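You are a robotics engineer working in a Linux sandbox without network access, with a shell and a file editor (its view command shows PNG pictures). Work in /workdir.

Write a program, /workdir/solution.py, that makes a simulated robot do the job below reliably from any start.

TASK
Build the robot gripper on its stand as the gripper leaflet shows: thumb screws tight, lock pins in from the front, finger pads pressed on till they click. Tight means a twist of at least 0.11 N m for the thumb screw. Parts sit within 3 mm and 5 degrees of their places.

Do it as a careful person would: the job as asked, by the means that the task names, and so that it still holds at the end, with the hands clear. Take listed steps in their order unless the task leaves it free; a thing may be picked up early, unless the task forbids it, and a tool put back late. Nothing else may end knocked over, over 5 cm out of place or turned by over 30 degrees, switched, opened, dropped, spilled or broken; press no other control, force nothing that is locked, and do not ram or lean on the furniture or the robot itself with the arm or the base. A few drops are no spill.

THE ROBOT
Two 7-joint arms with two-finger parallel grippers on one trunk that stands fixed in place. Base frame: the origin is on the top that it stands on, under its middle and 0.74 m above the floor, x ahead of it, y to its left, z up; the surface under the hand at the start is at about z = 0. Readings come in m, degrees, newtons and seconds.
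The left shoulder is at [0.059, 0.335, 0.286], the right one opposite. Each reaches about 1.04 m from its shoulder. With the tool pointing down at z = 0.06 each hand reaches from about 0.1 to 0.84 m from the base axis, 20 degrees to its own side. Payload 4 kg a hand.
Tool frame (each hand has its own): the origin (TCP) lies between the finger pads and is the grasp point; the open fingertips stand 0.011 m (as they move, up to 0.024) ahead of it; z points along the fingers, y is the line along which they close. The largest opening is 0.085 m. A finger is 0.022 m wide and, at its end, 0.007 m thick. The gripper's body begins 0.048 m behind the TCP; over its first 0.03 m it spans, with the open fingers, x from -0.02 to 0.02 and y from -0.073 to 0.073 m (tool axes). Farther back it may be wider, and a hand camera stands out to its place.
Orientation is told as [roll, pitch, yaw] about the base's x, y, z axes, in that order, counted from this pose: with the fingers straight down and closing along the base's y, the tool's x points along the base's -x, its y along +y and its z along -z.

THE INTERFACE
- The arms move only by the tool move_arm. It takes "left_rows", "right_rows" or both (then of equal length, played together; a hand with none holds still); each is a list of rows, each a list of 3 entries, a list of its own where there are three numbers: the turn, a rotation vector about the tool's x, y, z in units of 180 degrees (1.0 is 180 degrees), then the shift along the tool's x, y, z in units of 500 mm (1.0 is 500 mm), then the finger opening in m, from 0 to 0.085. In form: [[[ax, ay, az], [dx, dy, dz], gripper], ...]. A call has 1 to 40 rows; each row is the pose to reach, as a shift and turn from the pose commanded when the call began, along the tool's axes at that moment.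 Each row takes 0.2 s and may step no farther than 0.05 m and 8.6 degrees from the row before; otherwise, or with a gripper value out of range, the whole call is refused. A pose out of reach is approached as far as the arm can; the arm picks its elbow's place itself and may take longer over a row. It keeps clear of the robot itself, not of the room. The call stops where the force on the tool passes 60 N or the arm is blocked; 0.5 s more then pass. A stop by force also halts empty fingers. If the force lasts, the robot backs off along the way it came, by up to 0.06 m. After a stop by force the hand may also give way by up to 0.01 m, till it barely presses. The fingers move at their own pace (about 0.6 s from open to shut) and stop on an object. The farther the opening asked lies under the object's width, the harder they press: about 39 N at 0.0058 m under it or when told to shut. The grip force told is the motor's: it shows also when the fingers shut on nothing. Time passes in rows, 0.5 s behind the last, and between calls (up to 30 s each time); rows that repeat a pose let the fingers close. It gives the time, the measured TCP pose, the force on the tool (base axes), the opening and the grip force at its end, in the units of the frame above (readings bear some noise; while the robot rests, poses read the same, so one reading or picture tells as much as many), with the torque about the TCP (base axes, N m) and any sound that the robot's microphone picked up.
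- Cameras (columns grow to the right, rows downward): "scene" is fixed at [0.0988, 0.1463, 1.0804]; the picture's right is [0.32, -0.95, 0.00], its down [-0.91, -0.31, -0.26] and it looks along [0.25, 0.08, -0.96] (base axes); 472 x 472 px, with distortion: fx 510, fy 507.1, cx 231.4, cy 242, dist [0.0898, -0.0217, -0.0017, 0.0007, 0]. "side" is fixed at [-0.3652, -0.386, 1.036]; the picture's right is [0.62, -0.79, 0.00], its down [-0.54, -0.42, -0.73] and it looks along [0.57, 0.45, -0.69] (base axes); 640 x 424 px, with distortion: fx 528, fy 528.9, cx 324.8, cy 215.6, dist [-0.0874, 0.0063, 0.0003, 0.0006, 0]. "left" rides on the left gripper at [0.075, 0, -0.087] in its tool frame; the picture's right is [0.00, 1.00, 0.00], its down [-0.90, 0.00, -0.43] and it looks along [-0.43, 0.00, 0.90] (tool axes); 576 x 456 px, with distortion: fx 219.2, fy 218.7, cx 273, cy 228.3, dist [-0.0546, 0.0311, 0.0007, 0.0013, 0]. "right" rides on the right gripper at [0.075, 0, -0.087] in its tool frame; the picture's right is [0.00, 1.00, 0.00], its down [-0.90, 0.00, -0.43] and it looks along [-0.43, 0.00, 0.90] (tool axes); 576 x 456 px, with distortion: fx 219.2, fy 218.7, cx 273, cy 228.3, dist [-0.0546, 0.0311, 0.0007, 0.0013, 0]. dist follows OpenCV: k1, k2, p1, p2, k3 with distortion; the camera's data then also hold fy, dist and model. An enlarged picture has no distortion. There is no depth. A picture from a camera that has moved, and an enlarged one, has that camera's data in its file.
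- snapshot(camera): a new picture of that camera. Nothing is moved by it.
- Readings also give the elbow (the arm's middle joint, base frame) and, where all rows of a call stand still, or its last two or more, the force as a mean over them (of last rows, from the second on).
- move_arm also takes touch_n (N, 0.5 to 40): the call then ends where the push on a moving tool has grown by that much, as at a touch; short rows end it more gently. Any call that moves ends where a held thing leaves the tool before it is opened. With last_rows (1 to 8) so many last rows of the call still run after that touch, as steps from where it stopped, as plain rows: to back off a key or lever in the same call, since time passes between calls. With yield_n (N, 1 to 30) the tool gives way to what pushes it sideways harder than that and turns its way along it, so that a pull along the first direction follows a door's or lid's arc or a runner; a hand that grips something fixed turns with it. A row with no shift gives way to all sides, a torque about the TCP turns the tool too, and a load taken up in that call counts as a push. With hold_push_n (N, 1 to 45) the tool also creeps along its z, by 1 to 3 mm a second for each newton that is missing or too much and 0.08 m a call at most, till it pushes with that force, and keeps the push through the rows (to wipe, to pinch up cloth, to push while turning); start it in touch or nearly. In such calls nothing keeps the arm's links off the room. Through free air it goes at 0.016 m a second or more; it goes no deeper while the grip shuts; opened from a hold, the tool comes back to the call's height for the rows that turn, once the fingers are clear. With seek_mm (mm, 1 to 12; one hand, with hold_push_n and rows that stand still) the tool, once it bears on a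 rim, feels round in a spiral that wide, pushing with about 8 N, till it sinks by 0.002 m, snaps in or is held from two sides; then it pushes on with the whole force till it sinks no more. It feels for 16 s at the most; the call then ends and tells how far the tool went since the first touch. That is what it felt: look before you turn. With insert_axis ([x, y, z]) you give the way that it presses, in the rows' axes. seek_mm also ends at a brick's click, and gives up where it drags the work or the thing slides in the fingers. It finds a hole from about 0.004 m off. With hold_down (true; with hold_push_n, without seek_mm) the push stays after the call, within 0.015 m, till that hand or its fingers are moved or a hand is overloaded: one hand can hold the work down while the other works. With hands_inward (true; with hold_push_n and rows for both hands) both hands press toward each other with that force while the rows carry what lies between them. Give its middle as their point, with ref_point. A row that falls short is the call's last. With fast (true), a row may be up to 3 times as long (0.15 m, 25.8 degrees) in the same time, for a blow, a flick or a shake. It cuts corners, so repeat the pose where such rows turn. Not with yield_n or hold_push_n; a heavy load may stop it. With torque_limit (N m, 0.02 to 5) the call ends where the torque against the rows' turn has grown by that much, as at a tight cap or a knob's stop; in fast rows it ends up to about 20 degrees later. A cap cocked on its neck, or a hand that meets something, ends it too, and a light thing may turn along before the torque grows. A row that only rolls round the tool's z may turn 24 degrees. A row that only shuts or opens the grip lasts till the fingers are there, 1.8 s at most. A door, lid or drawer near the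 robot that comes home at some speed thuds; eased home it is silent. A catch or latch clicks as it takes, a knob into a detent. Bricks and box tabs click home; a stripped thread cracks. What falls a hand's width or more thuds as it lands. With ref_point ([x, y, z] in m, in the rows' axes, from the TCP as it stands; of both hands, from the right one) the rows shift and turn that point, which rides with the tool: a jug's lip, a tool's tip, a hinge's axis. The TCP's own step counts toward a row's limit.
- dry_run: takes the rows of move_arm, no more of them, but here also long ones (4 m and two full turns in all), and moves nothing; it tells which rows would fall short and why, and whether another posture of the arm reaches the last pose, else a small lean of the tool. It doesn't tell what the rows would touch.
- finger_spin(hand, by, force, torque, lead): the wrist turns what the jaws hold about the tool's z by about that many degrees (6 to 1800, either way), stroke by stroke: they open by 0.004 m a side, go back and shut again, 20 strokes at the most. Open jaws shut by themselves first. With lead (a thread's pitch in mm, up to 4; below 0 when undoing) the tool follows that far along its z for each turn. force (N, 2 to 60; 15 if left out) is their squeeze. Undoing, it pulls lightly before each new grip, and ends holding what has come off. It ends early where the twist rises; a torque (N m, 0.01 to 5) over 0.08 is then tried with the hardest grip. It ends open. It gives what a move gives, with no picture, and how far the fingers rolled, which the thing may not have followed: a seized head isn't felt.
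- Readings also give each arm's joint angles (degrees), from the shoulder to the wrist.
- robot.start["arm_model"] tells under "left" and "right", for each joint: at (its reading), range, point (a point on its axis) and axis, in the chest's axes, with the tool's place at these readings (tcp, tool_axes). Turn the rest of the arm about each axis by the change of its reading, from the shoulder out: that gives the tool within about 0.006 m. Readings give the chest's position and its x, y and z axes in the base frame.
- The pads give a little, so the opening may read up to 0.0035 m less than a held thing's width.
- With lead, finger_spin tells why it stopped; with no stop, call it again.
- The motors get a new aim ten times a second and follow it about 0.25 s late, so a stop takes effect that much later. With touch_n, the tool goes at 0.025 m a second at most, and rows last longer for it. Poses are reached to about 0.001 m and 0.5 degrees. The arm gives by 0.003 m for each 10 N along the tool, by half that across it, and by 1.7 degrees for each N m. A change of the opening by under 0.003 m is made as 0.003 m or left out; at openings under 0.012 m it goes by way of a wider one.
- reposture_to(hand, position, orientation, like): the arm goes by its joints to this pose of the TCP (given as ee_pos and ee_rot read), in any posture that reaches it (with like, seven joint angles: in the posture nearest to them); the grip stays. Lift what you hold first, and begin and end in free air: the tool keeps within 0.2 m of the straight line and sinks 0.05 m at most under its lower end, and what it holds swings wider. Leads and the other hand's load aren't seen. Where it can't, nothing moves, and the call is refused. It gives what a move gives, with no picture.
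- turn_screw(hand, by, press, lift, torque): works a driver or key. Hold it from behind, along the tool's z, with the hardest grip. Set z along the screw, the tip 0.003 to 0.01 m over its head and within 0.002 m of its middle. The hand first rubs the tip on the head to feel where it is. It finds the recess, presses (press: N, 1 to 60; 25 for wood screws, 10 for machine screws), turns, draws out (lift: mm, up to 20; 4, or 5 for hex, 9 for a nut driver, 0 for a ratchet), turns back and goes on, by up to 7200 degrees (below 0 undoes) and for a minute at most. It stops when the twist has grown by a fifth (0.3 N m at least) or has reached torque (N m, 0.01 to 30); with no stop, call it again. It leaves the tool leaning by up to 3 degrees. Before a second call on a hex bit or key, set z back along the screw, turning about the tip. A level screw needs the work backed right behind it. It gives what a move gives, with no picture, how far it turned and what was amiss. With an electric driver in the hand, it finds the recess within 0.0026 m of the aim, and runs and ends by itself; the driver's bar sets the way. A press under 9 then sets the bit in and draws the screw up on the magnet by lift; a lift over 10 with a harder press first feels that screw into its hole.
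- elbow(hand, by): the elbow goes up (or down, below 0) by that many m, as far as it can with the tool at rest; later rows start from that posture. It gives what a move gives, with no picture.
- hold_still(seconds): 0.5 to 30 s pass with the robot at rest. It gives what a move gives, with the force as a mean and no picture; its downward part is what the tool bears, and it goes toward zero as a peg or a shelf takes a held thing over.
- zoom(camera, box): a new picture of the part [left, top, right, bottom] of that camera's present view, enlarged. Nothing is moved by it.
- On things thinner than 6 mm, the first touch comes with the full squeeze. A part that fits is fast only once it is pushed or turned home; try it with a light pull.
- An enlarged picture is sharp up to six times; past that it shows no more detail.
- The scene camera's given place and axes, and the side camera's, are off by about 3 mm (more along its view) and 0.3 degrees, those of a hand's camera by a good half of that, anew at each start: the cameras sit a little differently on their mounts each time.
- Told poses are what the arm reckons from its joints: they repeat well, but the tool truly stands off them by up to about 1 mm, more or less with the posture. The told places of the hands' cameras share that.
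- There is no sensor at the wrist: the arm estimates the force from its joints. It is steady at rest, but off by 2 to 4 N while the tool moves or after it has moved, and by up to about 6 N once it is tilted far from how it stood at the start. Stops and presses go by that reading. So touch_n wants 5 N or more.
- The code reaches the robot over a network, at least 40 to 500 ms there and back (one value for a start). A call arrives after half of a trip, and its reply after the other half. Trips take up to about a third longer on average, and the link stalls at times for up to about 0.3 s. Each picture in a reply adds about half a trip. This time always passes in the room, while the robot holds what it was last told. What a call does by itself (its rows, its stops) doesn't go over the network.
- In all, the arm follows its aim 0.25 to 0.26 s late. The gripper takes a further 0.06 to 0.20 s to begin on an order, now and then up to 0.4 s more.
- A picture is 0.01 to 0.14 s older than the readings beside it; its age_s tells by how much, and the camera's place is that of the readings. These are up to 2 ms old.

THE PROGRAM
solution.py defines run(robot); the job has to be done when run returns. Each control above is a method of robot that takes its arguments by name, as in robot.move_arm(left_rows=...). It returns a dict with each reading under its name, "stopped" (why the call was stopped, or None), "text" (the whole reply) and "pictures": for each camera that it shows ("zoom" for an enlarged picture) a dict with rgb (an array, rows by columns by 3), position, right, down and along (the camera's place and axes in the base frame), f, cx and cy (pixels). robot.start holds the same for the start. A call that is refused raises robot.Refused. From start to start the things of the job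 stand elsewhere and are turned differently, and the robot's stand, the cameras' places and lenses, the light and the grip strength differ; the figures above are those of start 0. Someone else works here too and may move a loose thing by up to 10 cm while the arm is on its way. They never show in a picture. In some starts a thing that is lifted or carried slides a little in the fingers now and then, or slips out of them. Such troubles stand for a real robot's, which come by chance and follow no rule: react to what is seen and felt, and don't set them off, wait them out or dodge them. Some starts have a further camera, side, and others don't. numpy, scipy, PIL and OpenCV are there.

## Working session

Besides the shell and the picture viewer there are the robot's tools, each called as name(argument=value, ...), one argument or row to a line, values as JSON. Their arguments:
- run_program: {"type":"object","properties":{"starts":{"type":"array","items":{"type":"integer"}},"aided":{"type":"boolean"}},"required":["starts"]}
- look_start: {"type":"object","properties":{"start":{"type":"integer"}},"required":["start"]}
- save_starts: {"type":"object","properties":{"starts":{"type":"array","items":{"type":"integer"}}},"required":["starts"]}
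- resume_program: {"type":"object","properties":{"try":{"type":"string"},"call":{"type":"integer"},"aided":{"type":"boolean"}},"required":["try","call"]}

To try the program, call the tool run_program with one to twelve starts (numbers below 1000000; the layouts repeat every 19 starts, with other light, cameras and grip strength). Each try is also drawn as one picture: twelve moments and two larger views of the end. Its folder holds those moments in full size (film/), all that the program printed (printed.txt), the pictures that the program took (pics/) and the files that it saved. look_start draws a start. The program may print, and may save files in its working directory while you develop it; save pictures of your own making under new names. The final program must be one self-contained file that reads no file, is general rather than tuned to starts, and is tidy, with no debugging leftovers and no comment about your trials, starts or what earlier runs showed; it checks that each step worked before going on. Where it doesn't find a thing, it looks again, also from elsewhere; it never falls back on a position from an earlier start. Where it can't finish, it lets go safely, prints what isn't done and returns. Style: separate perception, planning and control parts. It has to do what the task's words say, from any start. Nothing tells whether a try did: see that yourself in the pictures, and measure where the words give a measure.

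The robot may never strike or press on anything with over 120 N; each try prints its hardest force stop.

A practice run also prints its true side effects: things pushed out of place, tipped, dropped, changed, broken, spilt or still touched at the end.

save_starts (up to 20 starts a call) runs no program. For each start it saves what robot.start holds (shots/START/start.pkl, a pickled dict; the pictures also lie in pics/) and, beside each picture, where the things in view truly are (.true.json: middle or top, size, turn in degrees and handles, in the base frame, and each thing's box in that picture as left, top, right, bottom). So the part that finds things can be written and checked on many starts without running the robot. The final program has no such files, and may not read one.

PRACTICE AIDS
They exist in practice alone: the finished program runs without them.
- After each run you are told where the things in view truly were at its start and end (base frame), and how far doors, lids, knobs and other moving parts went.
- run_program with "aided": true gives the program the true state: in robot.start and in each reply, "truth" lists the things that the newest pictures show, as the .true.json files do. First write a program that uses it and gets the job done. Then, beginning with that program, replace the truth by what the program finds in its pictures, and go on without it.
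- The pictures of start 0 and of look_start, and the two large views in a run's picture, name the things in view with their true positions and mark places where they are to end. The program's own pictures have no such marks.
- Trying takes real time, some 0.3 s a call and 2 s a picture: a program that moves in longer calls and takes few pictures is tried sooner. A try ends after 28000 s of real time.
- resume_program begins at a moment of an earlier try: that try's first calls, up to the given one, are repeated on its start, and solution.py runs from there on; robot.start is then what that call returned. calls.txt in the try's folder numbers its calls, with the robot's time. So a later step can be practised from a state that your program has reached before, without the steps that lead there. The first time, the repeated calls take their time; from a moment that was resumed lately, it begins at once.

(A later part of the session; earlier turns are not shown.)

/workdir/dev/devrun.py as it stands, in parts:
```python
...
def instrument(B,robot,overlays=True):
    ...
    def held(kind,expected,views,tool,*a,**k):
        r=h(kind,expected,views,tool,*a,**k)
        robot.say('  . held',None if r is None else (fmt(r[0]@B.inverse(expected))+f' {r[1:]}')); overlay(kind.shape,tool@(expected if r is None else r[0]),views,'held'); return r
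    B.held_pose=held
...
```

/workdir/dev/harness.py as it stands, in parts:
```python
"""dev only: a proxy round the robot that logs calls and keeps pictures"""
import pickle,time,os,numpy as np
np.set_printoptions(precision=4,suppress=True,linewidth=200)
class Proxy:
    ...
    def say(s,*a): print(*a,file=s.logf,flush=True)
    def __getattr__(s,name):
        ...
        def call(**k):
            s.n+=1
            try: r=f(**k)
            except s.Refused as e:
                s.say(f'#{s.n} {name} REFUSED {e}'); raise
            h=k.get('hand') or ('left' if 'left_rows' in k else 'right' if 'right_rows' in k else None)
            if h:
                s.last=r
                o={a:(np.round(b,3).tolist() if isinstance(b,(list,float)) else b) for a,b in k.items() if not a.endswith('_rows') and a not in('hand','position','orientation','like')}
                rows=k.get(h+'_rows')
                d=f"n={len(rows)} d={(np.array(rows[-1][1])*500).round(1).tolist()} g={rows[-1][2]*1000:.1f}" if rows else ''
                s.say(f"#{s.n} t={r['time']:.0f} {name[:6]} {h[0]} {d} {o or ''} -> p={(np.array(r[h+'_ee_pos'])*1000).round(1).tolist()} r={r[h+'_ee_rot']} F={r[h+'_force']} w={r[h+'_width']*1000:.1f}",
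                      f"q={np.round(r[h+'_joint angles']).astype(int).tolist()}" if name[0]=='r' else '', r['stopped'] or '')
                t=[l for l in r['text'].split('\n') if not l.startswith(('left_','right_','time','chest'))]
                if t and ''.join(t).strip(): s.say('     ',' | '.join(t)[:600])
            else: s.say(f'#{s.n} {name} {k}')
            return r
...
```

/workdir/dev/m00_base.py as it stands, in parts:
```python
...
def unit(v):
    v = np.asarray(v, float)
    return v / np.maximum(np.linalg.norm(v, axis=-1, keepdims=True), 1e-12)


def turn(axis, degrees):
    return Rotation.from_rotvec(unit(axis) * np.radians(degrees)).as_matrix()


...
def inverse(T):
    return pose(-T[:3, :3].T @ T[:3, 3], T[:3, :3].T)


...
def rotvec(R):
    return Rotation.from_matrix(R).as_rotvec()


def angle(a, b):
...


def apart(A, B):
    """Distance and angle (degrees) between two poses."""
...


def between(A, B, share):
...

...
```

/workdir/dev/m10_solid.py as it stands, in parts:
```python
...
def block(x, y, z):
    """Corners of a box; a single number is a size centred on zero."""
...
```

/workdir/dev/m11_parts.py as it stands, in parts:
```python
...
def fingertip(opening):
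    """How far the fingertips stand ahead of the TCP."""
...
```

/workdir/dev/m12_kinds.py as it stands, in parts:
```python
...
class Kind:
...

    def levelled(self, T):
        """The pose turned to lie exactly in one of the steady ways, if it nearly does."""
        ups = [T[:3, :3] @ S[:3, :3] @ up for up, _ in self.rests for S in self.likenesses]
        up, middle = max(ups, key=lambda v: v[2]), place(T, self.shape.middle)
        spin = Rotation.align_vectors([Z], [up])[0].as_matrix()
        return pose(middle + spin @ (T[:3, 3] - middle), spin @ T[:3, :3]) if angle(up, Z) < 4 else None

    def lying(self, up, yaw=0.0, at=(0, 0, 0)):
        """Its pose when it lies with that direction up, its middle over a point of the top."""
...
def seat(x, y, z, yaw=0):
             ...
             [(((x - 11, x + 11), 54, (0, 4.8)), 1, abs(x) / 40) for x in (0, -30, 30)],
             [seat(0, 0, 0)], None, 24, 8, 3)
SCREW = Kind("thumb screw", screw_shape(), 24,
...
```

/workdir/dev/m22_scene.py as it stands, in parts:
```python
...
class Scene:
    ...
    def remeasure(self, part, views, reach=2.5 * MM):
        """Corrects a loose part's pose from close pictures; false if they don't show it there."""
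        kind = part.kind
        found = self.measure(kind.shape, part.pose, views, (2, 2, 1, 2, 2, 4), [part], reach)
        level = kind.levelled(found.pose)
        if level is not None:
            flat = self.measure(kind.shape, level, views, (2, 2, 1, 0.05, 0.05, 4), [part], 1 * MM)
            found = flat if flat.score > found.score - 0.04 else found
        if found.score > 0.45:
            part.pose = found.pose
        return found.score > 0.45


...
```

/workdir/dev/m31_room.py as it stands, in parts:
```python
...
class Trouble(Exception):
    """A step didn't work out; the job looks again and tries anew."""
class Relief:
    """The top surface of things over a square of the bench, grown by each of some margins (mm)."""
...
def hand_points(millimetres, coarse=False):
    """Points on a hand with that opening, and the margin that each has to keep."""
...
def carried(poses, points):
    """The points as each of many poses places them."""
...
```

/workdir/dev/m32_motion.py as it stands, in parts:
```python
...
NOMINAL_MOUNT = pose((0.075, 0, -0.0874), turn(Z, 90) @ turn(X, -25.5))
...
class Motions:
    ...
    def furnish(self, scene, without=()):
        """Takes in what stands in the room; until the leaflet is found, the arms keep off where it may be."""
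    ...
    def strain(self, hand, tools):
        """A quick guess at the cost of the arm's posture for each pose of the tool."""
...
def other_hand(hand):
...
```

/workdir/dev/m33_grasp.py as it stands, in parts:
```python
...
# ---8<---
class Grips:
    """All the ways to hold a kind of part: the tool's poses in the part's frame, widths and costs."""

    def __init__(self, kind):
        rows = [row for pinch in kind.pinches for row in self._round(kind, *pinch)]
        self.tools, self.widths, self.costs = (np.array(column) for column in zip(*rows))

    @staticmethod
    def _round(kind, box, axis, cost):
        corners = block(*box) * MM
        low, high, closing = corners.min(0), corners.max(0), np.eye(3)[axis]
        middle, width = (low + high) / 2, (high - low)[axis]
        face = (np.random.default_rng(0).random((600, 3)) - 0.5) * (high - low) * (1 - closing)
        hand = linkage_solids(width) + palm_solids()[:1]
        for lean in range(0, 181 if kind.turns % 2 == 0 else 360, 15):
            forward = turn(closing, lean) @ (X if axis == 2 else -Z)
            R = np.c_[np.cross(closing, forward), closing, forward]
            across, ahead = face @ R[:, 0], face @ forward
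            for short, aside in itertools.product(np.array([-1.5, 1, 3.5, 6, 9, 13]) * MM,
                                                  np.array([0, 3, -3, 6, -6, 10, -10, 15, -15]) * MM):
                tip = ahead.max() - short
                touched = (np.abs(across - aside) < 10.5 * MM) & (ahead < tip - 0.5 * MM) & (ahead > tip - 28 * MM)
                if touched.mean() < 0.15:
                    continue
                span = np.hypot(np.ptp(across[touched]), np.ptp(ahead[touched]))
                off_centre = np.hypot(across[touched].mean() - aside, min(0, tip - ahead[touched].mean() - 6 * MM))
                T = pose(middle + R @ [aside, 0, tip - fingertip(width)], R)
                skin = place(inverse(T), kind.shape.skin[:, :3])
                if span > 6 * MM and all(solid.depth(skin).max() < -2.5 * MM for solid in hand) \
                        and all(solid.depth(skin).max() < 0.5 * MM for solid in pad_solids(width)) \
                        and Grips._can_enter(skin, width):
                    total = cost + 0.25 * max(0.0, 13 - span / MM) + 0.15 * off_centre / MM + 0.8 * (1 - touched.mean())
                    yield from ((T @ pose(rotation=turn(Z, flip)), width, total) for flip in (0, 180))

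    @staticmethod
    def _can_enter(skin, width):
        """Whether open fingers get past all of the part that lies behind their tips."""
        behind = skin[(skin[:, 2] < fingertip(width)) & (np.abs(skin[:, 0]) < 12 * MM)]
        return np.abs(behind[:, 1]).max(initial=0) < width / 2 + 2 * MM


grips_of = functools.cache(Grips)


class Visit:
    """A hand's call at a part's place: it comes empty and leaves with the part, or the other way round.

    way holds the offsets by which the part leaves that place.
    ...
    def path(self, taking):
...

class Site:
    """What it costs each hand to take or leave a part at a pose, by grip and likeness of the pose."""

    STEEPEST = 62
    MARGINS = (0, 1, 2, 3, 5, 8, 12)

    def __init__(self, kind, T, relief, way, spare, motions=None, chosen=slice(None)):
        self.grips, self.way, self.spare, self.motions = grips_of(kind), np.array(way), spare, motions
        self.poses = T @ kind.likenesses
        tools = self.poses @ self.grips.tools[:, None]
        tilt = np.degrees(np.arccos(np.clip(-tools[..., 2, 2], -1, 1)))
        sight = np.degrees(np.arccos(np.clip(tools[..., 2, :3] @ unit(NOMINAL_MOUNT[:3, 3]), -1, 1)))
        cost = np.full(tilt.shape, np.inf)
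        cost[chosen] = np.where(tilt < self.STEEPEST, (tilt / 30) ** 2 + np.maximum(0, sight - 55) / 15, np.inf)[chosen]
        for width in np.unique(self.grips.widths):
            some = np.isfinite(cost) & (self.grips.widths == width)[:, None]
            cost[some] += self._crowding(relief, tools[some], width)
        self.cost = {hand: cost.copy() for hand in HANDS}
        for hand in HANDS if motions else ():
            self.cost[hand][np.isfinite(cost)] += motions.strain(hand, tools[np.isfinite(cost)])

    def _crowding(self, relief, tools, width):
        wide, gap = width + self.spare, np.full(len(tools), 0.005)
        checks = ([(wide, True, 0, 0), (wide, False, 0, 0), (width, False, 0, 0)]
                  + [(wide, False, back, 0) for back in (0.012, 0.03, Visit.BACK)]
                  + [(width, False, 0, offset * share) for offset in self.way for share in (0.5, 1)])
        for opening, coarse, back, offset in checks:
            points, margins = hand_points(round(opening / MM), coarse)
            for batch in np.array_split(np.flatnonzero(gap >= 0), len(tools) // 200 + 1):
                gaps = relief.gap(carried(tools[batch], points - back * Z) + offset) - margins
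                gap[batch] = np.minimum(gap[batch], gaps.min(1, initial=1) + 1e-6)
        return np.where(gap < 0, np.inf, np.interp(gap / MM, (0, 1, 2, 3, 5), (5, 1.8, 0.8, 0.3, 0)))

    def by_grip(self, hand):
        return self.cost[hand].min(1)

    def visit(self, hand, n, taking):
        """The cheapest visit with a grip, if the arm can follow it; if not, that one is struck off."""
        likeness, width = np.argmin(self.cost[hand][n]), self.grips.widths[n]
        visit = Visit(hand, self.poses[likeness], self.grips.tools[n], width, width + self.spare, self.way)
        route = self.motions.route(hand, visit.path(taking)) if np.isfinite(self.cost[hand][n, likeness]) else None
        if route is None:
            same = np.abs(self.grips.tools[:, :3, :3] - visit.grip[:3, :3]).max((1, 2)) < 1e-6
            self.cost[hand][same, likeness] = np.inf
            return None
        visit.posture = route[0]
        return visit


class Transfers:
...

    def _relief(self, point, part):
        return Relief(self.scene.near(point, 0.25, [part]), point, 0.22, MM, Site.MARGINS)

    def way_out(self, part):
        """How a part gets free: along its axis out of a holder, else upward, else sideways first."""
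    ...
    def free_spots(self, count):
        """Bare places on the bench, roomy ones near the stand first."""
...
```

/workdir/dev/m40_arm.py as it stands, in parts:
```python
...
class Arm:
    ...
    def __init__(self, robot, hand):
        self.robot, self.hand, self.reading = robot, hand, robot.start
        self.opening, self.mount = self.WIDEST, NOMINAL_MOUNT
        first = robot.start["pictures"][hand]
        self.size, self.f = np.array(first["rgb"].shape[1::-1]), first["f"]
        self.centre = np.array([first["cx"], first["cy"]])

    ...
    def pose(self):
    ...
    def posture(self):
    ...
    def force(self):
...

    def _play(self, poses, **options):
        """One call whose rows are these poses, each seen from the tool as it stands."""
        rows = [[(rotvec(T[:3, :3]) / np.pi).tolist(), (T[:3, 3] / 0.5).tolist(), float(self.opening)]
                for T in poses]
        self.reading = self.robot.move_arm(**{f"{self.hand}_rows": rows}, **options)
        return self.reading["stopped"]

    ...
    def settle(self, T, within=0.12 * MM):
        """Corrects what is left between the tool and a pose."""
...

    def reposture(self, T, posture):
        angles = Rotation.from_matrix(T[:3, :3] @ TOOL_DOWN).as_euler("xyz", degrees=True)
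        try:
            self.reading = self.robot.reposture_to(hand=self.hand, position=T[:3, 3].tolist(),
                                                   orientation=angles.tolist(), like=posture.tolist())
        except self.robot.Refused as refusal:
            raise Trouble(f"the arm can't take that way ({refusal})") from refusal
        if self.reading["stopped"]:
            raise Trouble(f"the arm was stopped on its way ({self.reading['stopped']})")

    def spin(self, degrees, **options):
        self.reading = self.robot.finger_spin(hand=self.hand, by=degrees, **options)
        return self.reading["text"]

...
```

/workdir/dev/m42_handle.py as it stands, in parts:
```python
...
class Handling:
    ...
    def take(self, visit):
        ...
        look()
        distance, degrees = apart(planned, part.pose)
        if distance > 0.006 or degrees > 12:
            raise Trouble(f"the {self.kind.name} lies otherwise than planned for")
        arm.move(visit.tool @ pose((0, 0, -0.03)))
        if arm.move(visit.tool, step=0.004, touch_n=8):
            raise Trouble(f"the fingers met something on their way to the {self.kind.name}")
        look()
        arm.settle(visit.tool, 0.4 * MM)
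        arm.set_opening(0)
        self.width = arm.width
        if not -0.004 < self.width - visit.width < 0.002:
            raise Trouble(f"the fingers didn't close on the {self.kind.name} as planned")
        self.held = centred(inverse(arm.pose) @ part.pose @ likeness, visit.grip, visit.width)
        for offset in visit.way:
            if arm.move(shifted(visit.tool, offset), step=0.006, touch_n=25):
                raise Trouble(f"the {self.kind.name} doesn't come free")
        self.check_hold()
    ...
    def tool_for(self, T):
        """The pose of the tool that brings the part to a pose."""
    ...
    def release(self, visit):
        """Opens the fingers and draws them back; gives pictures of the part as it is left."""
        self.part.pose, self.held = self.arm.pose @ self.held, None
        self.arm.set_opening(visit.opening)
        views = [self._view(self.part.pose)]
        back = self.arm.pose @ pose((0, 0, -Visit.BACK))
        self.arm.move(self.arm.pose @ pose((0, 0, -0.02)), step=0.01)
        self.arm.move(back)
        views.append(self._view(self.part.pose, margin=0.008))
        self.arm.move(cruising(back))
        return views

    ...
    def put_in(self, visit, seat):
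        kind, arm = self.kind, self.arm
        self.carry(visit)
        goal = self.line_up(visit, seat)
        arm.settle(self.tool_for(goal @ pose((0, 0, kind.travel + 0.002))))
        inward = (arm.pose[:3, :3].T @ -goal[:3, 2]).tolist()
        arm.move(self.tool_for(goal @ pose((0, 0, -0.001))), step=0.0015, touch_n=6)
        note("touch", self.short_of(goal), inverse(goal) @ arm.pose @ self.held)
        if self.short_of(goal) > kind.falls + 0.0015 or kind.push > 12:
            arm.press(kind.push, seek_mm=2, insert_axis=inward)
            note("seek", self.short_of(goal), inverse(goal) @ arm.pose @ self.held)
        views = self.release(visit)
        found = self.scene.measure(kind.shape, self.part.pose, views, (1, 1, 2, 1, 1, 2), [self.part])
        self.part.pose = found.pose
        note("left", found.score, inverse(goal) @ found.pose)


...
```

```bash
cd /workdir; python - <<'EOF'
import re
def sub(f,a,b,n=1):
    s=open(f).read(); assert s.count(a)>=1,(f,a); open(f,'w').write(s.replace(a,b) if n==0 else s.replace(a,b,n))
f='dev/m40_arm.py'
sub(f,'''        self.opening, self.mount = self.WIDEST, NOMINAL_MOUNT
''','''        self.opening, self.mount, self.aim = self.WIDEST, NOMINAL_MOUNT, self.pose
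''')
s=open(f).read()
a=s.index('    def _play('); b=s.index('    def reposture(')
s=s[:a]+'''    def _note(self, reading, aim=None):
        """Keeps a reply, and the pose that the next call's rows will count from."""
        self.reading = reading
        distance, degrees = apart(self.pose, self.pose if aim is None else aim)
        self.aim = self.pose if aim is None or reading["stopped"] or distance > 3 * MM or degrees > 2 else aim
        return reading["stopped"]

    def _play(self, poses, **options):
        """One call whose rows are these poses."""
        rows = [[(rotvec(T[:3, :3]) / np.pi).round(7).tolist(), (T[:3, 3] / 0.5).round(7).tolist(), self.opening]
                for T in inverse(self.aim) @ np.array(poses)]
        reading = self.robot.move_arm(**{f"{self.hand}_rows": rows}, **options)
        return self._note(reading, None if "hold_push_n" in options else poses[-1])

    def move(self, *poses, step=0.04, **options):
        """Goes through poses in straight lines; gives the reason if the arm was stopped."""
        rows = []
        for a, b in itertools.pairwise([self.aim, *poses]):
            distance, degrees = apart(a, b)
            count = int(max(distance / step, degrees / 7)) + 1
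            rows += [between(a, b, (n + 1) / count) for n in range(count)]
        for first in range(0, len(rows), 40):
            stopped = self._play(rows[first:first + 40], **options)
            if stopped:
                return stopped
        return None

    def set_opening(self, opening):
        self.opening = float(np.clip(opening, 0, self.WIDEST))
        self._play([self.aim])

    def press(self, force, rows=5, **options):
        """Stands still while the tool creeps forward till it pushes with a force."""
        return self._play([self.aim] * rows, hold_push_n=force, **options)

'''+s[b:]
open(f,'w').write(s)
sub(f,'''            self.reading = self.robot.reposture_to(hand=self.hand, position=T[:3, 3].tolist(),
                                                   orientation=angles.tolist(), like=posture.tolist())''','''            reading = self.robot.reposture_to(hand=self.hand, position=T[:3, 3].tolist(),
                                              orientation=angles.tolist(), like=posture.tolist())''')
sub(f,'''        if self.reading["stopped"]:
            raise Trouble(f"the arm was stopped on its way ({self.reading['stopped']})")''','''        if self._note(reading, T):
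            raise Trouble(f"the arm was stopped on its way ({reading['stopped']})")''')
sub(f,'''        self.reading = self.robot.finger_spin(hand=self.hand, by=degrees, **options)
''','''        self._note(self.robot.finger_spin(hand=self.hand, by=degrees, **options))
''')
f='dev/m42_handle.py'
sub(f,'        arm.settle(visit.tool, 0.4 * MM)\n','        arm.move(visit.tool)\n')
sub(f,'arm.settle(self.tool_for(goal @ pose((0, 0, kind.travel + 0.002))))','arm.move(self.tool_for(goal @ pose((0, 0, kind.travel + 0.002))))')
sub(f,'''        back = self.arm.pose @ pose((0, 0, -Visit.BACK))
        self.arm.move(self.arm.pose @ pose((0, 0, -0.02)), step=0.01)''','''        back = self.arm.aim @ pose((0, 0, -Visit.BACK))
        self.arm.move(self.arm.aim @ pose((0, 0, -0.02)), step=0.01)''')
sub('dev/m22_scene.py','''        level = kind.levelled(found.pose)
''','''        level = kind.levelled(found.pose, 4 if len(views) > 1 else 8)
''')
sub('dev/m12_kinds.py','def levelled(self, T):','def levelled(self, T, within=4):')
sub('dev/m12_kinds.py','if angle(up, Z) < 4 else None','if angle(up, Z) < within else None')
f='dev/harness.py'
s=open(f).read(); a=s.index("                s.say(f\"#{s.n} t="); b=s.index("            return r")
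s=s[:a]+'''                t=' '.join(l for l in r['text'].split('\\n') if not l.startswith(('left_','right_','time','chest')) and 'joints allow' not in l)
                t=re.sub(r'stopped in (row \\d+) \\(\\w+ hand\\):',r'STOP \\1',t); t=re.sub(r'; the commanded pose.*?(got|one)','',t).replace('the force on the tool changed by as much as was asked','touch').replace(' tool went since the first touch','').replace('it sank and bears again, or is held from two sides','sank/held')
                J=lambda v:' '.join(f'{x:.1f}' for x in v)
                o=' '.join(f'{a[:5]}={b}' for a,b in o.items() if a!='insert_axis')
                s.say(f"#{s.n} {name[:4]} {h[0]} {d} {o} > {J(np.array(r[h+'_ee_pos'])*1000)} | {J(r[h+'_ee_rot'])} F {J(r[h+'_force'])} w{r[h+'_width']*1000:.1f}",
                      f"q={np.round(r[h+'_joint angles']).astype(int).tolist()}" if name[0]=='r' else '', t[:500])
            else: s.say(f'#{s.n} {name}')
'''+s[b:]
s=s.replace('import pickle,','import re,pickle,').replace('''d=f"n={len(rows)} d={(np.array(rows[-1][1])*500).round(1).tolist()} g={rows[-1][2]*1000:.1f}"''','''d=f"n{len(rows)} d{np.linalg.norm(rows[-1][1])*500:.1f} g{rows[-1][2]*1000:.0f}"''')
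open(f,'w').write(s)
EOF
cat > dev/lg <<'EOF'
#!/bin/bash
# usage: lg run_dir [from-pattern] [to-pattern] : the log without plain moves
f=/workdir/runs/$1/log.txt
awk -v a="${2:-.}" -v b="${3:-ZZZZ}" '$0~a&&!on{on=1;print;next} on&&$0~b{exit} on' $f | grep -Ev '^#[0-9]+ zoom' | if [ -z "$ALL" ]; then grep -E '^(==|  \*|  \. [^h]|  \. ho|  \. held (None|.*True)|Trace|  File|[a-zA-Z])|STOP|hold_|fing|REFUSED|ound|click|thud| g0  >.*n1XX'; else cat; fi | cut -c1-${W:-220}
EOF
chmod +x dev/lg
cat > solution.py <<'EOF'
import sys; sys.path.insert(0,'/workdir/dev')
import devrun
def run(robot): devrun.run(robot,until=('thumb screw',1))
EOF
```

```text
(no output)
```

run_program(
  starts=[0],
)

```text
start 0: the program ran to its end; ended at 215 s after 104 calls; force stops 0; side effects: gripper cover is still touched; picture: runs/011_start0/film.png
truly, at the start (base frame, m): jaw rack middle [0.533, 0.571, 0.018], turned 80.0 degrees; gripper finger middle [0.327, 0.562, 0.042], turned -77.0 degrees; lock pin middle [0.209, 0.519, 0.026], turned -77.0 degrees; jaw sensor middle [0.299, 0.375, 0.033], turned -77.0 degrees; jaw rack middle [0.29, 0.257, 0.019], turned 115.0 degrees; gripper finger middle [0.415, 0.092, 0.042], turned 45.0 degrees; lock pin middle [0.309, 0.07, 0.026], turned -91.0 degrees; jaw sensor middle [0.363, -0.092, 0.033], turned -91.0 degrees; jaw pinion middle [0.228, 0.676, 0.012], turned -72.0 degrees; gripper cover middle [0.428, -0.043, 0.019], turned -91.0 degrees; wrist camera middle [0.223, -0.012, 0.01], turned 179.0 degrees; finger pad middle [0.232, 0.372, 0.019], turned -77.0 degrees; thumb screw middle [0.288, 0.426, 0.027], turned 103.0 degrees; finger pad middle [0.302, -0.098, 0.019], turned 65.0 degrees; thumb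 screw middle [0.364, -0.04, 0.027], turned 89.0 degrees; right parts board middle [0.36, -0.01, 0.018], turned -91.0 degrees
truly, at the end (base frame, m): jaw rack middle [0.365, 0.252, 0.076], turned 90.0 degrees; gripper finger middle [0.327, 0.562, 0.042], turned -77.0 degrees; lock pin middle [0.209, 0.519, 0.026], turned -77.0 degrees; jaw sensor middle [0.299, 0.375, 0.033], turned -77.0 degrees; jaw rack middle [0.351, 0.268, 0.076], turned -90.0 degrees; gripper finger middle [0.415, 0.092, 0.042], turned 45.0 degrees; lock pin middle [0.309, 0.07, 0.026], turned -91.0 degrees; jaw sensor middle [0.363, -0.092, 0.033], turned -91.0 degrees; jaw pinion middle [0.358, 0.26, 0.07], turned -179.0 degrees; gripper cover middle [0.424, -0.042, 0.018], turned -91.0 degrees; wrist camera middle [0.223, -0.012, 0.01], turned 179.0 degrees; finger pad middle [0.232, 0.372, 0.019], turned -77.0 degrees; thumb screw middle [0.288, 0.426, 0.027], turned 103.0 degrees; finger pad middle [0.302, -0.098, 0.019], turned 65.0 degrees; thumb screw middle [0.364, -0.04, 0.027], turned 89.0 degrees; right parts board middle [0.36, -0.01, 0.018], turned -91.0 degrees
Traceback (most recent call last):
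  File "/workdir/dev/devrun.py", line 77, in run
    else: job.prepare(); job.build()
                         ~~~~~~~~~^^
  File "/workdir/runs/011_start0/built.py", line 2068, in build
    self.fit_part(kind, number)
    ~~~~~~~~~~~~~^^^^^^^^^^^^^^
  File "/workdir/dev/devrun.py", line 66, in fit_part
    return fp(s,kind,number,*a,**k)
  File "/workdir/runs/011_start0/built.py", line 2057, in fit_part
    handling.take(taking)
    ~~~~~~~~~~~~~^^^^^^^^
  File "/workdir/runs/011_start0/built.py", line 1898, in take
    raise Trouble(f"the fingers didn't close on the {self.kind.name} as planned")
built.Trouble: the fingers didn't close on the cover as planned

calls 104 cpu 34
```

```bash
cd /workdir; dev/lg 011_start0 . '==== cover' | grep -v '  \. '; ALL=1 dev/lg 011_start0 '==== cover' Traceback; cat > dev/ov <<'EOF'
#!/usr/bin/env python
# usage: ov run first last [cols] [scale] : montage of overlays (or ov run n1,n2,n3)
import sys,glob,cv2,numpy as np,os
run=sys.argv[1]; fs=sorted(glob.glob(f'/workdir/runs/{run}/ov/*.jpg')); num=lambda f:int(os.path.basename(f)[:4])
if ',' in sys.argv[2]: ns=[int(x) for x in sys.argv[2].split(',') if x]; fs=[f for f in fs if num(f) in ns]; rest=sys.argv[3:]
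else: fs=[f for f in fs if int(sys.argv[2])<=num(f)<=int(sys.argv[3])]; rest=sys.argv[4:]
cols=int(rest[0]) if rest else 3; k=float(rest[1]) if len(rest)>1 else 0.75
ims=[cv2.resize(cv2.imread(f),None,fx=k,fy=k,interpolation=cv2.INTER_AREA if k<1 else cv2.INTER_CUBIC) for f in fs]
h=max(i.shape[0] for i in ims);w=max(i.shape[1] for i in ims); cols=min(cols,len(ims))
M=np.zeros((h*((len(ims)+cols-1)//cols),w*cols,3),np.uint8)
for k,i in enumerate(ims): M[k//cols*h:k//cols*h+i.shape[0],k%cols*w:k%cols*w+i.shape[1]]=i
cv2.imwrite('/workdir/tmp/a.png',M)
EOF
chmod +x dev/ov; dev/ov 011_start0 90 104
```

```text
==== pinion 0 (state_2) cpu 0
== plan pinion left w=14.0 tilt 2>0 last=True grip <0.00 0.00 38.99 | 127.3 127.3 0.0> 8.6s
  * touch 0.0003326 <-0.19 -0.16 0.33 | 0.0 0.1 -0.0>
  * left 0.8417 <-0.04 -0.42 0.20 | 0.1 0.2 2.2>
==== rack 0 (state_32) cpu 12
== plan rack right w=11.9 tilt 10>15 last=True grip <0.00 -6.32 46.84 | -119.3 -119.3 -15.7> 5.7s
  * touch 0.0002268 <0.21 -0.09 0.23 | 0.1 -0.2 -0.1>
  * left 0.8575 <0.16 -0.27 0.04 | -0.0 -0.1 -0.0>
==== rack 1 (state_63) cpu 21
== plan rack left w=11.9 tilt 0>0 last=True grip <0.00 0.00 39.51 | 127.3 -127.3 0.0> 2.9s
#88 move l n10 d15.0 g0 touch=6 > 357.7 225.8 98.2 | 0.0 -0.1 179.8 F -3.2 -0.4 3.4 w12.0  STOP row 10 touch
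  * touch 0.0002507 <0.27 0.48 0.25 | -0.2 -0.2 -0.1>
  * left 0.8059 <0.29 0.33 0.42 | -0.1 -0.2 -0.2>
==== cover 0 (state_94) cpu 28
== plan cover left w=54.0 tilt 1>0 last=True grip <0.00 0.00 23.91 | 0.0 180.0 0.0> 5.4s
#95 repo l   > 429.1 -42.0 220.0 | -1.0 -0.1 -90.7 F 0.1 0.5 1.0 w18.5 q=[46, 33, 2, 77, -2, 71, -133] 
#96 move l n1 d0.0 g65  > 428.2 -41.9 219.5 | -1.0 -0.1 -90.7 F 0.7 0.4 1.3 w65.3  
  . cover n=1 e=0.95 p=0.96 s=0.97 by <0.32 1.12 -0.36 | 0.9 0.1 -0.0>
  . cover n=1 e=0.95 p=0.96 s=0.97 by <-0.01 0.00 -0.05 | -0.0 0.0 0.0>
#98 move l n4 d120.6 g65  > 428.4 -41.7 99.4 | -0.1 -0.2 -90.7 F -1.0 -0.5 1.6 w65.3  
  . cover n=2 e=0.94 p=0.96 s=0.97 by <0.26 0.36 0.36 | -0.1 -0.2 -0.0>
  . cover n=2 e=0.96 p=0.96 s=0.97 by <-0.12 -0.01 0.36 | -0.0 -0.0 0.0>
#100 move l n1 d29.3 g65  > 428.3 -42.0 69.4 | -0.1 -0.1 -90.7 F -1.7 -0.6 2.7 w65.3  
#101 move l n8 d30.0 g65 touch=8 > 428.3 -41.9 39.5 | -0.1 -0.1 -90.7 F -0.4 0.3 0.1 w65.3  
  . cover n=3 e=0.95 p=0.96 s=0.97 by <0.10 -0.24 -0.54 | -0.2 -0.1 -0.0>
  . cover n=3 e=0.95 p=0.96 s=0.97 by <-0.02 -0.01 0.06 | -0.0 -0.0 0.0>
#103 move l n1 d0.5 g65  > 428.5 -42.1 39.8 | 0.0 -0.2 -90.7 F -0.5 0.5 0.2 w65.3  
#104 move l n1 d0.0 g0  > 429.7 -43.6 45.0 | 0.2 -0.1 -90.7 F 0.3 0.4 6.1 w0.0  
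```

View /workdir/tmp/a.png

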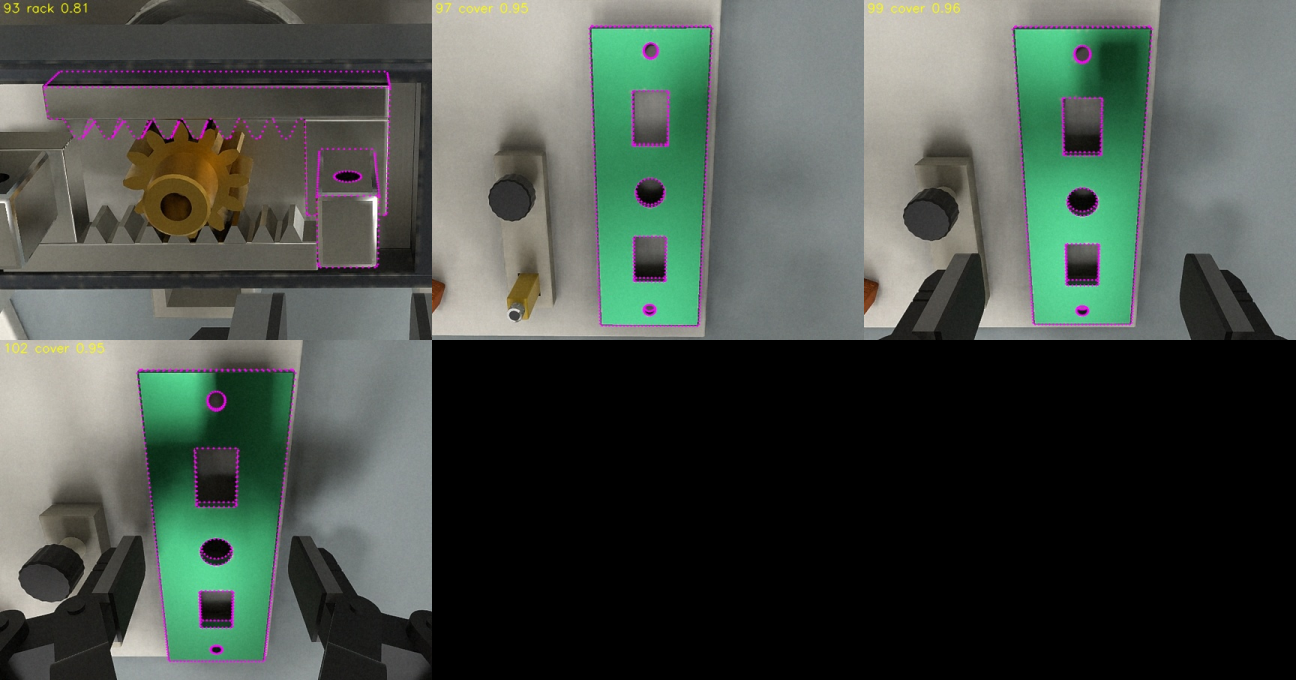

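```bash
cd /workdir; cp dev/m33_grasp.py tmp/m33_old.py; python - <<'EOF'
s=open('dev/m33_grasp.py').read()
a=s.index('class Grips:'); b=s.index('grips_of = ')
s=s[:a]+'''class Grips:
    """All the ways to hold a kind of part: the tool's poses in the part's frame, widths and costs."""

    SHORTS = np.array([-3, -1.5, 1, 3.5, 6, 9, 13]) * MM
    ASIDES = np.array([0, 3, -3, 6, -6, 10, -10, 15, -15]) * MM

    def __init__(self, kind):
        rows = [row for pinch in kind.pinches for row in self._round(kind, *pinch)]
        self.tools, self.widths, self.costs = (np.array(column) for column in zip(*rows))

    def _round(self, kind, box, axis, cost):
        corners = block(*box) * MM
        low, high, closing = corners.min(0), corners.max(0), np.eye(3)[axis]
        middle, width = (low + high) / 2, (high - low)[axis]
        face = (np.random.default_rng(0).random((600, 3)) - 0.5) * (high - low) * (1 - closing)
        for lean in range(0, 181 if kind.turns % 2 == 0 else 360, 15):
            forward = turn(closing, lean) @ (X if axis == 2 else -Z)
            R = np.c_[np.cross(closing, forward), closing, forward]
            across, ahead, skin = face @ R[:, 0], face @ forward, (kind.shape.skin[:, :3] - middle) @ R
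            for tip, aside in itertools.product(ahead.max() - self.SHORTS, self.ASIDES):
                touched = (np.abs(across - aside) < 10.5 * MM) & (ahead < tip - 0.5 * MM) & (ahead > tip - 28 * MM)
                if touched.mean() < 0.15:
                    continue
                span, bite = np.hypot(np.ptp(across[touched]), np.ptp(ahead[touched])), tip - ahead[touched].mean()
                off_centre = np.hypot(across[touched].mean() - aside, min(0, bite - 6 * MM))
                offset = np.array([aside, 0, tip - fingertip(width)])
                if span > 6 * MM and bite > 2.5 * MM and self._has_room(skin - offset, width):
                    total = cost + 0.25 * max(0.0, 13 - span / MM) + 0.15 * off_centre / MM + 0.8 * (1 - touched.mean())
                    yield from ((pose(middle + R @ offset, R @ turn(Z, flip)), width, total) for flip in (0, 180))

    @staticmethod
    def _has_room(skin, width):
        """Whether all of the part that lies behind the fingertips fits between the pads, links and palm."""
        tip = fingertip(width)
        within = skin[(skin[:, 2] < tip) & (np.abs(skin[:, 0]) < np.where(skin[:, 2] < tip - 0.036, 0.022, 0.012))]
        room = np.interp(within[:, 2], [-0.0775, tip - 0.0445, tip - 0.036], [0.004, width / 2 - MM, width / 2 + 0.6 * MM])
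        return np.all((np.abs(within[:, 1]) < room) & (within[:, 2] > -0.046))

    def alike(self, n):
        """Which grips are turned as a given one is."""
        return np.abs(self.tools[:, :3, :3] - self.tools[n, :3, :3]).max((1, 2)) < 1e-6


'''+s[b:]
a=s.index('class Site:'); b=s.index('    def _relief(')
s=s[:a]+'''class Site:
    """What it costs to take or leave a part at a pose: by hand, grip and likeness of the pose.

    The costs are low guesses at first, and made true for those grips that come into question.
    """

    STEEPEST = 62
    MARGINS = (0, 1, 2, 3, 5, 8, 12)

    def __init__(self, kind, T, relief, way, spare, motions=None):
        self.grips, self.relief, self.motions = grips_of(kind), relief, motions
        self.poses, self.way, self.spare = T @ kind.likenesses, np.array(way), spare
        upward = np.einsum("lj,gjk->glk", self.poses[:, 2, :3], self.grips.tools[:, :3, :3])
        tilt, sight = (np.degrees(np.arccos(np.clip(upward @ v, -1, 1))) for v in (-Z, unit(NOMINAL_MOUNT[:3, 3])))
        cost = np.where(tilt < self.STEEPEST, (tilt / 30) ** 2 + np.maximum(0, sight - 55) / 15, np.inf)
        self.cost, self.checked = np.array([cost, cost]), np.isinf(cost).all(1)

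    def check(self, chosen):
        """Adds what crowding and the arm's posture cost to some grips; false if they all had it."""
        new = np.setdiff1d(chosen, np.flatnonzero(self.checked))
        self.checked[new] = True
        for width in np.unique(self.grips.widths[new]):
            same = new[self.grips.widths[new] == width]
            rows, likenesses = np.nonzero(np.isfinite(self.cost[:, same]).any(0))
            tools = self.poses[likenesses] @ self.grips.tools[same[rows]]
            self.cost[:, same[rows], likenesses] += self._crowding(tools, width)
            if self.motions:
                self.cost[:, same[rows], likenesses] += [self.motions.strain(hand, tools) for hand in HANDS]
        return len(new) > 0

    def _crowding(self, tools, width):
        wide, gap = width + self.spare, np.full(len(tools), 0.005)
        checks = ([(wide, True, 0, 0), (wide, False, 0, 0), (width, False, 0, 0)]
                  + [(wide, False, back, 0) for back in (0.012, 0.03, Visit.BACK)]
                  + [(width, False, 0, offset * share) for offset in self.way for share in (0.5, 1)])
        for opening, coarse, back, offset in checks:
            points, margins = hand_points(round(opening / MM), coarse)
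            for batch in np.array_split(np.flatnonzero(gap >= 0), len(tools) // 50 + 1):
                gaps = self.relief.gap(carried(tools[batch], points - back * Z) + offset) - margins
                gap[batch] = np.minimum(gap[batch], gaps.min(1, initial=1) + 1e-6)
        return np.where(gap < 0, np.inf, np.interp(gap / MM, (0, 1, 2, 3, 5), (5, 1.8, 0.8, 0.3, 0)))

    def visit(self, h, n, taking):
        """The cheapest visit with a hand and grip, if the arm can follow it; if not, it is struck off."""
        likeness, width = np.argmin(self.cost[h, n]), self.grips.widths[n]
        visit = Visit(HANDS[h], self.poses[likeness], self.grips.tools[n], width, width + self.spare, self.way)
        route = self.motions.route(visit.hand, visit.path(taking)) if np.isfinite(self.cost[h, n, likeness]) else None
        if route is None:
            self.cost[h, self.grips.alike(n), likeness] = np.inf
            return None
        visit.posture = route[0]
        return visit


class Leg:
    """A part's move in one grip from one site to the next, with the cheapest hand and grip for it."""

    def __init__(self, start, end, costs):
        self.start, self.end, self.costs = start, end, costs
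        self.h, self.n = np.unravel_index(np.argmin(costs), costs.shape)
        self.cost = costs[self.h, self.n]

    def check(self):
        """Has the cheapest grips checked at both sites; false if the very cheapest already was."""
        chosen = np.argsort(self.costs.min(0))[:6 + 100 // len(self.start.poses)]
        unchecked = [site for site in (self.start, self.end) if not site.checked[self.n]]
        return any([site.check(chosen) for site in unchecked])


class Transfers:
    """Plans how a part gets to its seat: straight there, or by way of the bench to be gripped anew."""

    TAKING, LEAVING, DETOUR, HAND_CHANGE = 0.011, 0.007, 8.0, 0.4

    def __init__(self, motions, scene):
        self.motions, self.scene = motions, scene

'''+s[b:]
a=s.index('    @staticmethod\n    @functools.cache\n    def _on_bare_bench')
s=s[:a]+'''    @staticmethod
    @functools.cache
    def _bare_bench(kind):
        """A site on an empty bench for each steady way to lie."""
        bare, sites = Relief([], (0, 0), 0.01, MM, Site.MARGINS), []
        for up, tips in kind.rests:
            if tips > 10:
                sites.append(Site(kind, kind.lying(up), bare, [0.02 * Z], Transfers.TAKING))
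                sites[-1].cost += 30 / tips
        return sites

    def _cheapest_legs(self, start, stops, end):
        """The cheapest chain of legs from one site to another by way of any of the stops."""
        costs = {site: site.cost.min(2) for site in (start, *stops, end)}
        legs = {(a, b): Leg(a, b, start.grips.costs + costs[a] + costs[b])
                for a in (start, *stops) for b in (*stops, end) if a is not b}
        chains = {a: [legs[a, end]] for a in (start, *stops)}
        for _ in range(3):
            chains = {a: min([chain, *[[legs[a, b], *chains[b]] for b in stops if b is not a]],
                             key=lambda chain: sum(leg.cost + self.DETOUR for leg in chain))
                      for a, chain in chains.items()}
        return chains[start]

    def _set_down(self, part, leg, onward, hands):
        """A visit that ends a leg on the bench such that one of the hands can begin the next there."""
        options = []
        for spot in self.free_spots(5):
            relief = self._relief(spot, part)
            for yaw in range(0, 360, 30 if len(leg.end.poses) < 12 else 360):
                T = pose(spot, turn(Z, yaw)) @ leg.end.poses[0]
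                site = Site(part.kind, T, relief, [0.02 * Z], self.TAKING, self.motions)
                site.check([leg.n, onward.n])
                options += [(site.cost[leg.h, leg.n].min() + site.cost[h, onward.n].min()
                             + self.HAND_CHANGE * (h != leg.h), site, h) for h in hands]
            for cost, site, h in sorted(options, key=lambda option: option[0])[:4]:
                leaving = site.visit(leg.h, leg.n, False) if np.isfinite(cost) else None
                if leaving and site.visit(h, onward.n, True):
                    return leaving
            options = []
        return None

    def seat_site(self, part, goal):
        kind = part.kind
        return Site(kind, goal @ pose((0, 0, kind.falls)), self._relief(goal[:3, 3], part),
                    [goal[:3, 2] * (kind.travel + 0.006)], self.LEAVING, self.motions)

    def plan(self, part, goal, hand_in_use, shunned=()):
        """The next leg of a part's way: a visit to take it, one to leave it, and whether that is at its goal.

        shunned are poses of the tool that have failed to take it.
        """
        kind, grips = part.kind, grips_of(part.kind)
        self.motions.furnish(self.scene)
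        start = Site(kind, part.pose, self._relief(part.middle, part), self.way_out(part), self.TAKING, self.motions)
        start.cost[HANDS.index(other_hand(hand_in_use))] += self.HAND_CHANGE
        for T in shunned:
            start.cost += 3 * (np.abs(start.poses @ grips.tools[:, None] - T)[..., :3, :].max((2, 3)) < 0.05)
        end = self.seat_site(part, goal)
        for _ in range(600):
            legs = self._cheapest_legs(start, self._bare_bench(kind), end)
            first, last = legs[0], legs[-1]
            if any(np.isinf(leg.cost) for leg in legs):
                break
            if any([leg.check() for leg in legs]):
                continue
            taking = start.visit(first.h, first.n, True)
            leaving = taking and end.visit(last.h, last.n, False)
            if leaving and first is not last:
                leaving = self._set_down(part, first, legs[1], [last.h] if legs[1] is last else [0, 1])
                if leaving is None:
                    start.cost[first.h, grips.alike(first.n)] = np.inf
            if leaving:
                return taking, leaving, first is last
        raise Trouble(f"no way found to move the {kind.name}")
'''
open('dev/m33_grasp.py','w').write(s)
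s=open('dev/m12_kinds.py').read()
s=s.replace("[seat(0, 0, 0)], None, 24, 8, 3)","[seat(0, 0, 0)], None, 24, 8, 6)")
open('dev/m12_kinds.py','w').write(s)
EOF
(python tmp/p1.py 0 1 2 > tmp/o1.txt 2>&1 &  python tmp/p1.py 4 5 6 > tmp/o2.txt 2>&1; wait); cat tmp/o1.txt tmp/o2.txt
```

```text
pinion 734 0.2 [5, 0, 9]; rack 1560 0.4 [1, 5, 64]; cover 1866 0.2 [2, 1, 36]; thumb screw 636 0.1 [4, 0, 8]; finger 5080 0.6 [3, 2, 65]; lock pin 736 0.1 [3, 0, 10]; finger pad 2874 0.3 [2, 2, 35]; sensor 2272 0.2 [2, 2, 35]; wrist camera 6430 1.0 [2, 5, 63]; 
L0 | pinion l14:0>0 | rack r12:10>15 | rack l12:0>0 | cover l54:0>0 |  screw l20:15>15 |  screw l20:0>0 | finger l19:0>0 | finger l19:0>0 | ck pin r13:15>15 | ck pin l13:15>0 | er pad r21:15>15 | er pad r15:0>0 | sensor l12:0>0 | sensor l12:0>0 | camera FAIL no way found 17s
L1 | pinion l14:0>0 | rack l16:30>30 | rack l12:0>0 | cover l54:0>0 |  screw l20:0>0 |  screw l20:0>0 | finger l19:0>0 | finger l19:0>0 | ck pin r13:21>21 | ck pin FAIL no way found | er pad l15:15>15 | er pad l15:0>0 | sensor l12:0>0 | sensor r12:0>0 | camera FAIL no way found 16s
L2 | pinion l14:0>0 | rack l12:0>0 | rack r12:0>0 | cover r54:0>0 |  screw r20:15>15 |  screw r20:0>0 | finger r19:0>0 | finger l19:0>0 | ck pin l13:15>15 | ck pin r13:21>15 | er pad r15:0>0 | er pad l15:0>0 | sensor l12:0>0 | sensor l12:0>0 | camera l18:45>45 l44:45>45 l44:45>45 14s
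pinion 734 0.2 [5, 0, 9]; rack 1560 0.5 [1, 5, 64]; cover 1866 0.4 [2, 1, 36]; thumb screw 636 0.1 [4, 0, 8]; finger 5080 1.0 [3, 2, 65]; lock pin 736 0.1 [3, 0, 10]; finger pad 2874 0.3 [2, 2, 35]; sensor 2272 0.2 [2, 2, 35]; wrist camera 6430 1.0 [2, 5, 63]; 
L4 | pinion l14:0>0 | rack l16:15>15 | rack l12:0>0 | cover l54:0>0 |  screw FAIL no way found |  screw l20:0>0 | finger l19:0>0 | finger l19:0>0 | ck pin r13:15>15 | ck pin l13:0>15 | er pad l15:15>15 | er pad l15:0>0 | sensor FAIL no way found | sensor r12:0>0 | camera FAIL no way found(9s) 29s
L5 | pinion l14:0>0 | rack l16:15>15 | rack r12:0>0 | cover r54:0>0 |  screw r20:0>0 |  screw r20:31>60 | finger r19:0>0 | finger l19:0>0 | ck pin l13:0>15 | ck pin r13:30>15 | er pad r15:0>0 | er pad l15:0>0 | sensor l12:0>0 | sensor r12:0>0 | camera r44:10>15 r44:45>45 r44:0>0 r44:0>0 r44:45>45(12s) 26s
L6 | pinion l14:0>0 | rack l12:0>0 | rack l12:0>0 | cover r54:0>0 |  screw r20:0>0 |  screw r20:15>15 | finger r19:0>0 | finger l19:0>0 | ck pin l13:15>15 | ck pin r13:15>0 | er pad r15:0>0 | er pad l21:0>0 | sensor l12:0>0 | sensor r12:15>15 | camera r44:53>30 r44:45>45 r44:45>45 16s
```

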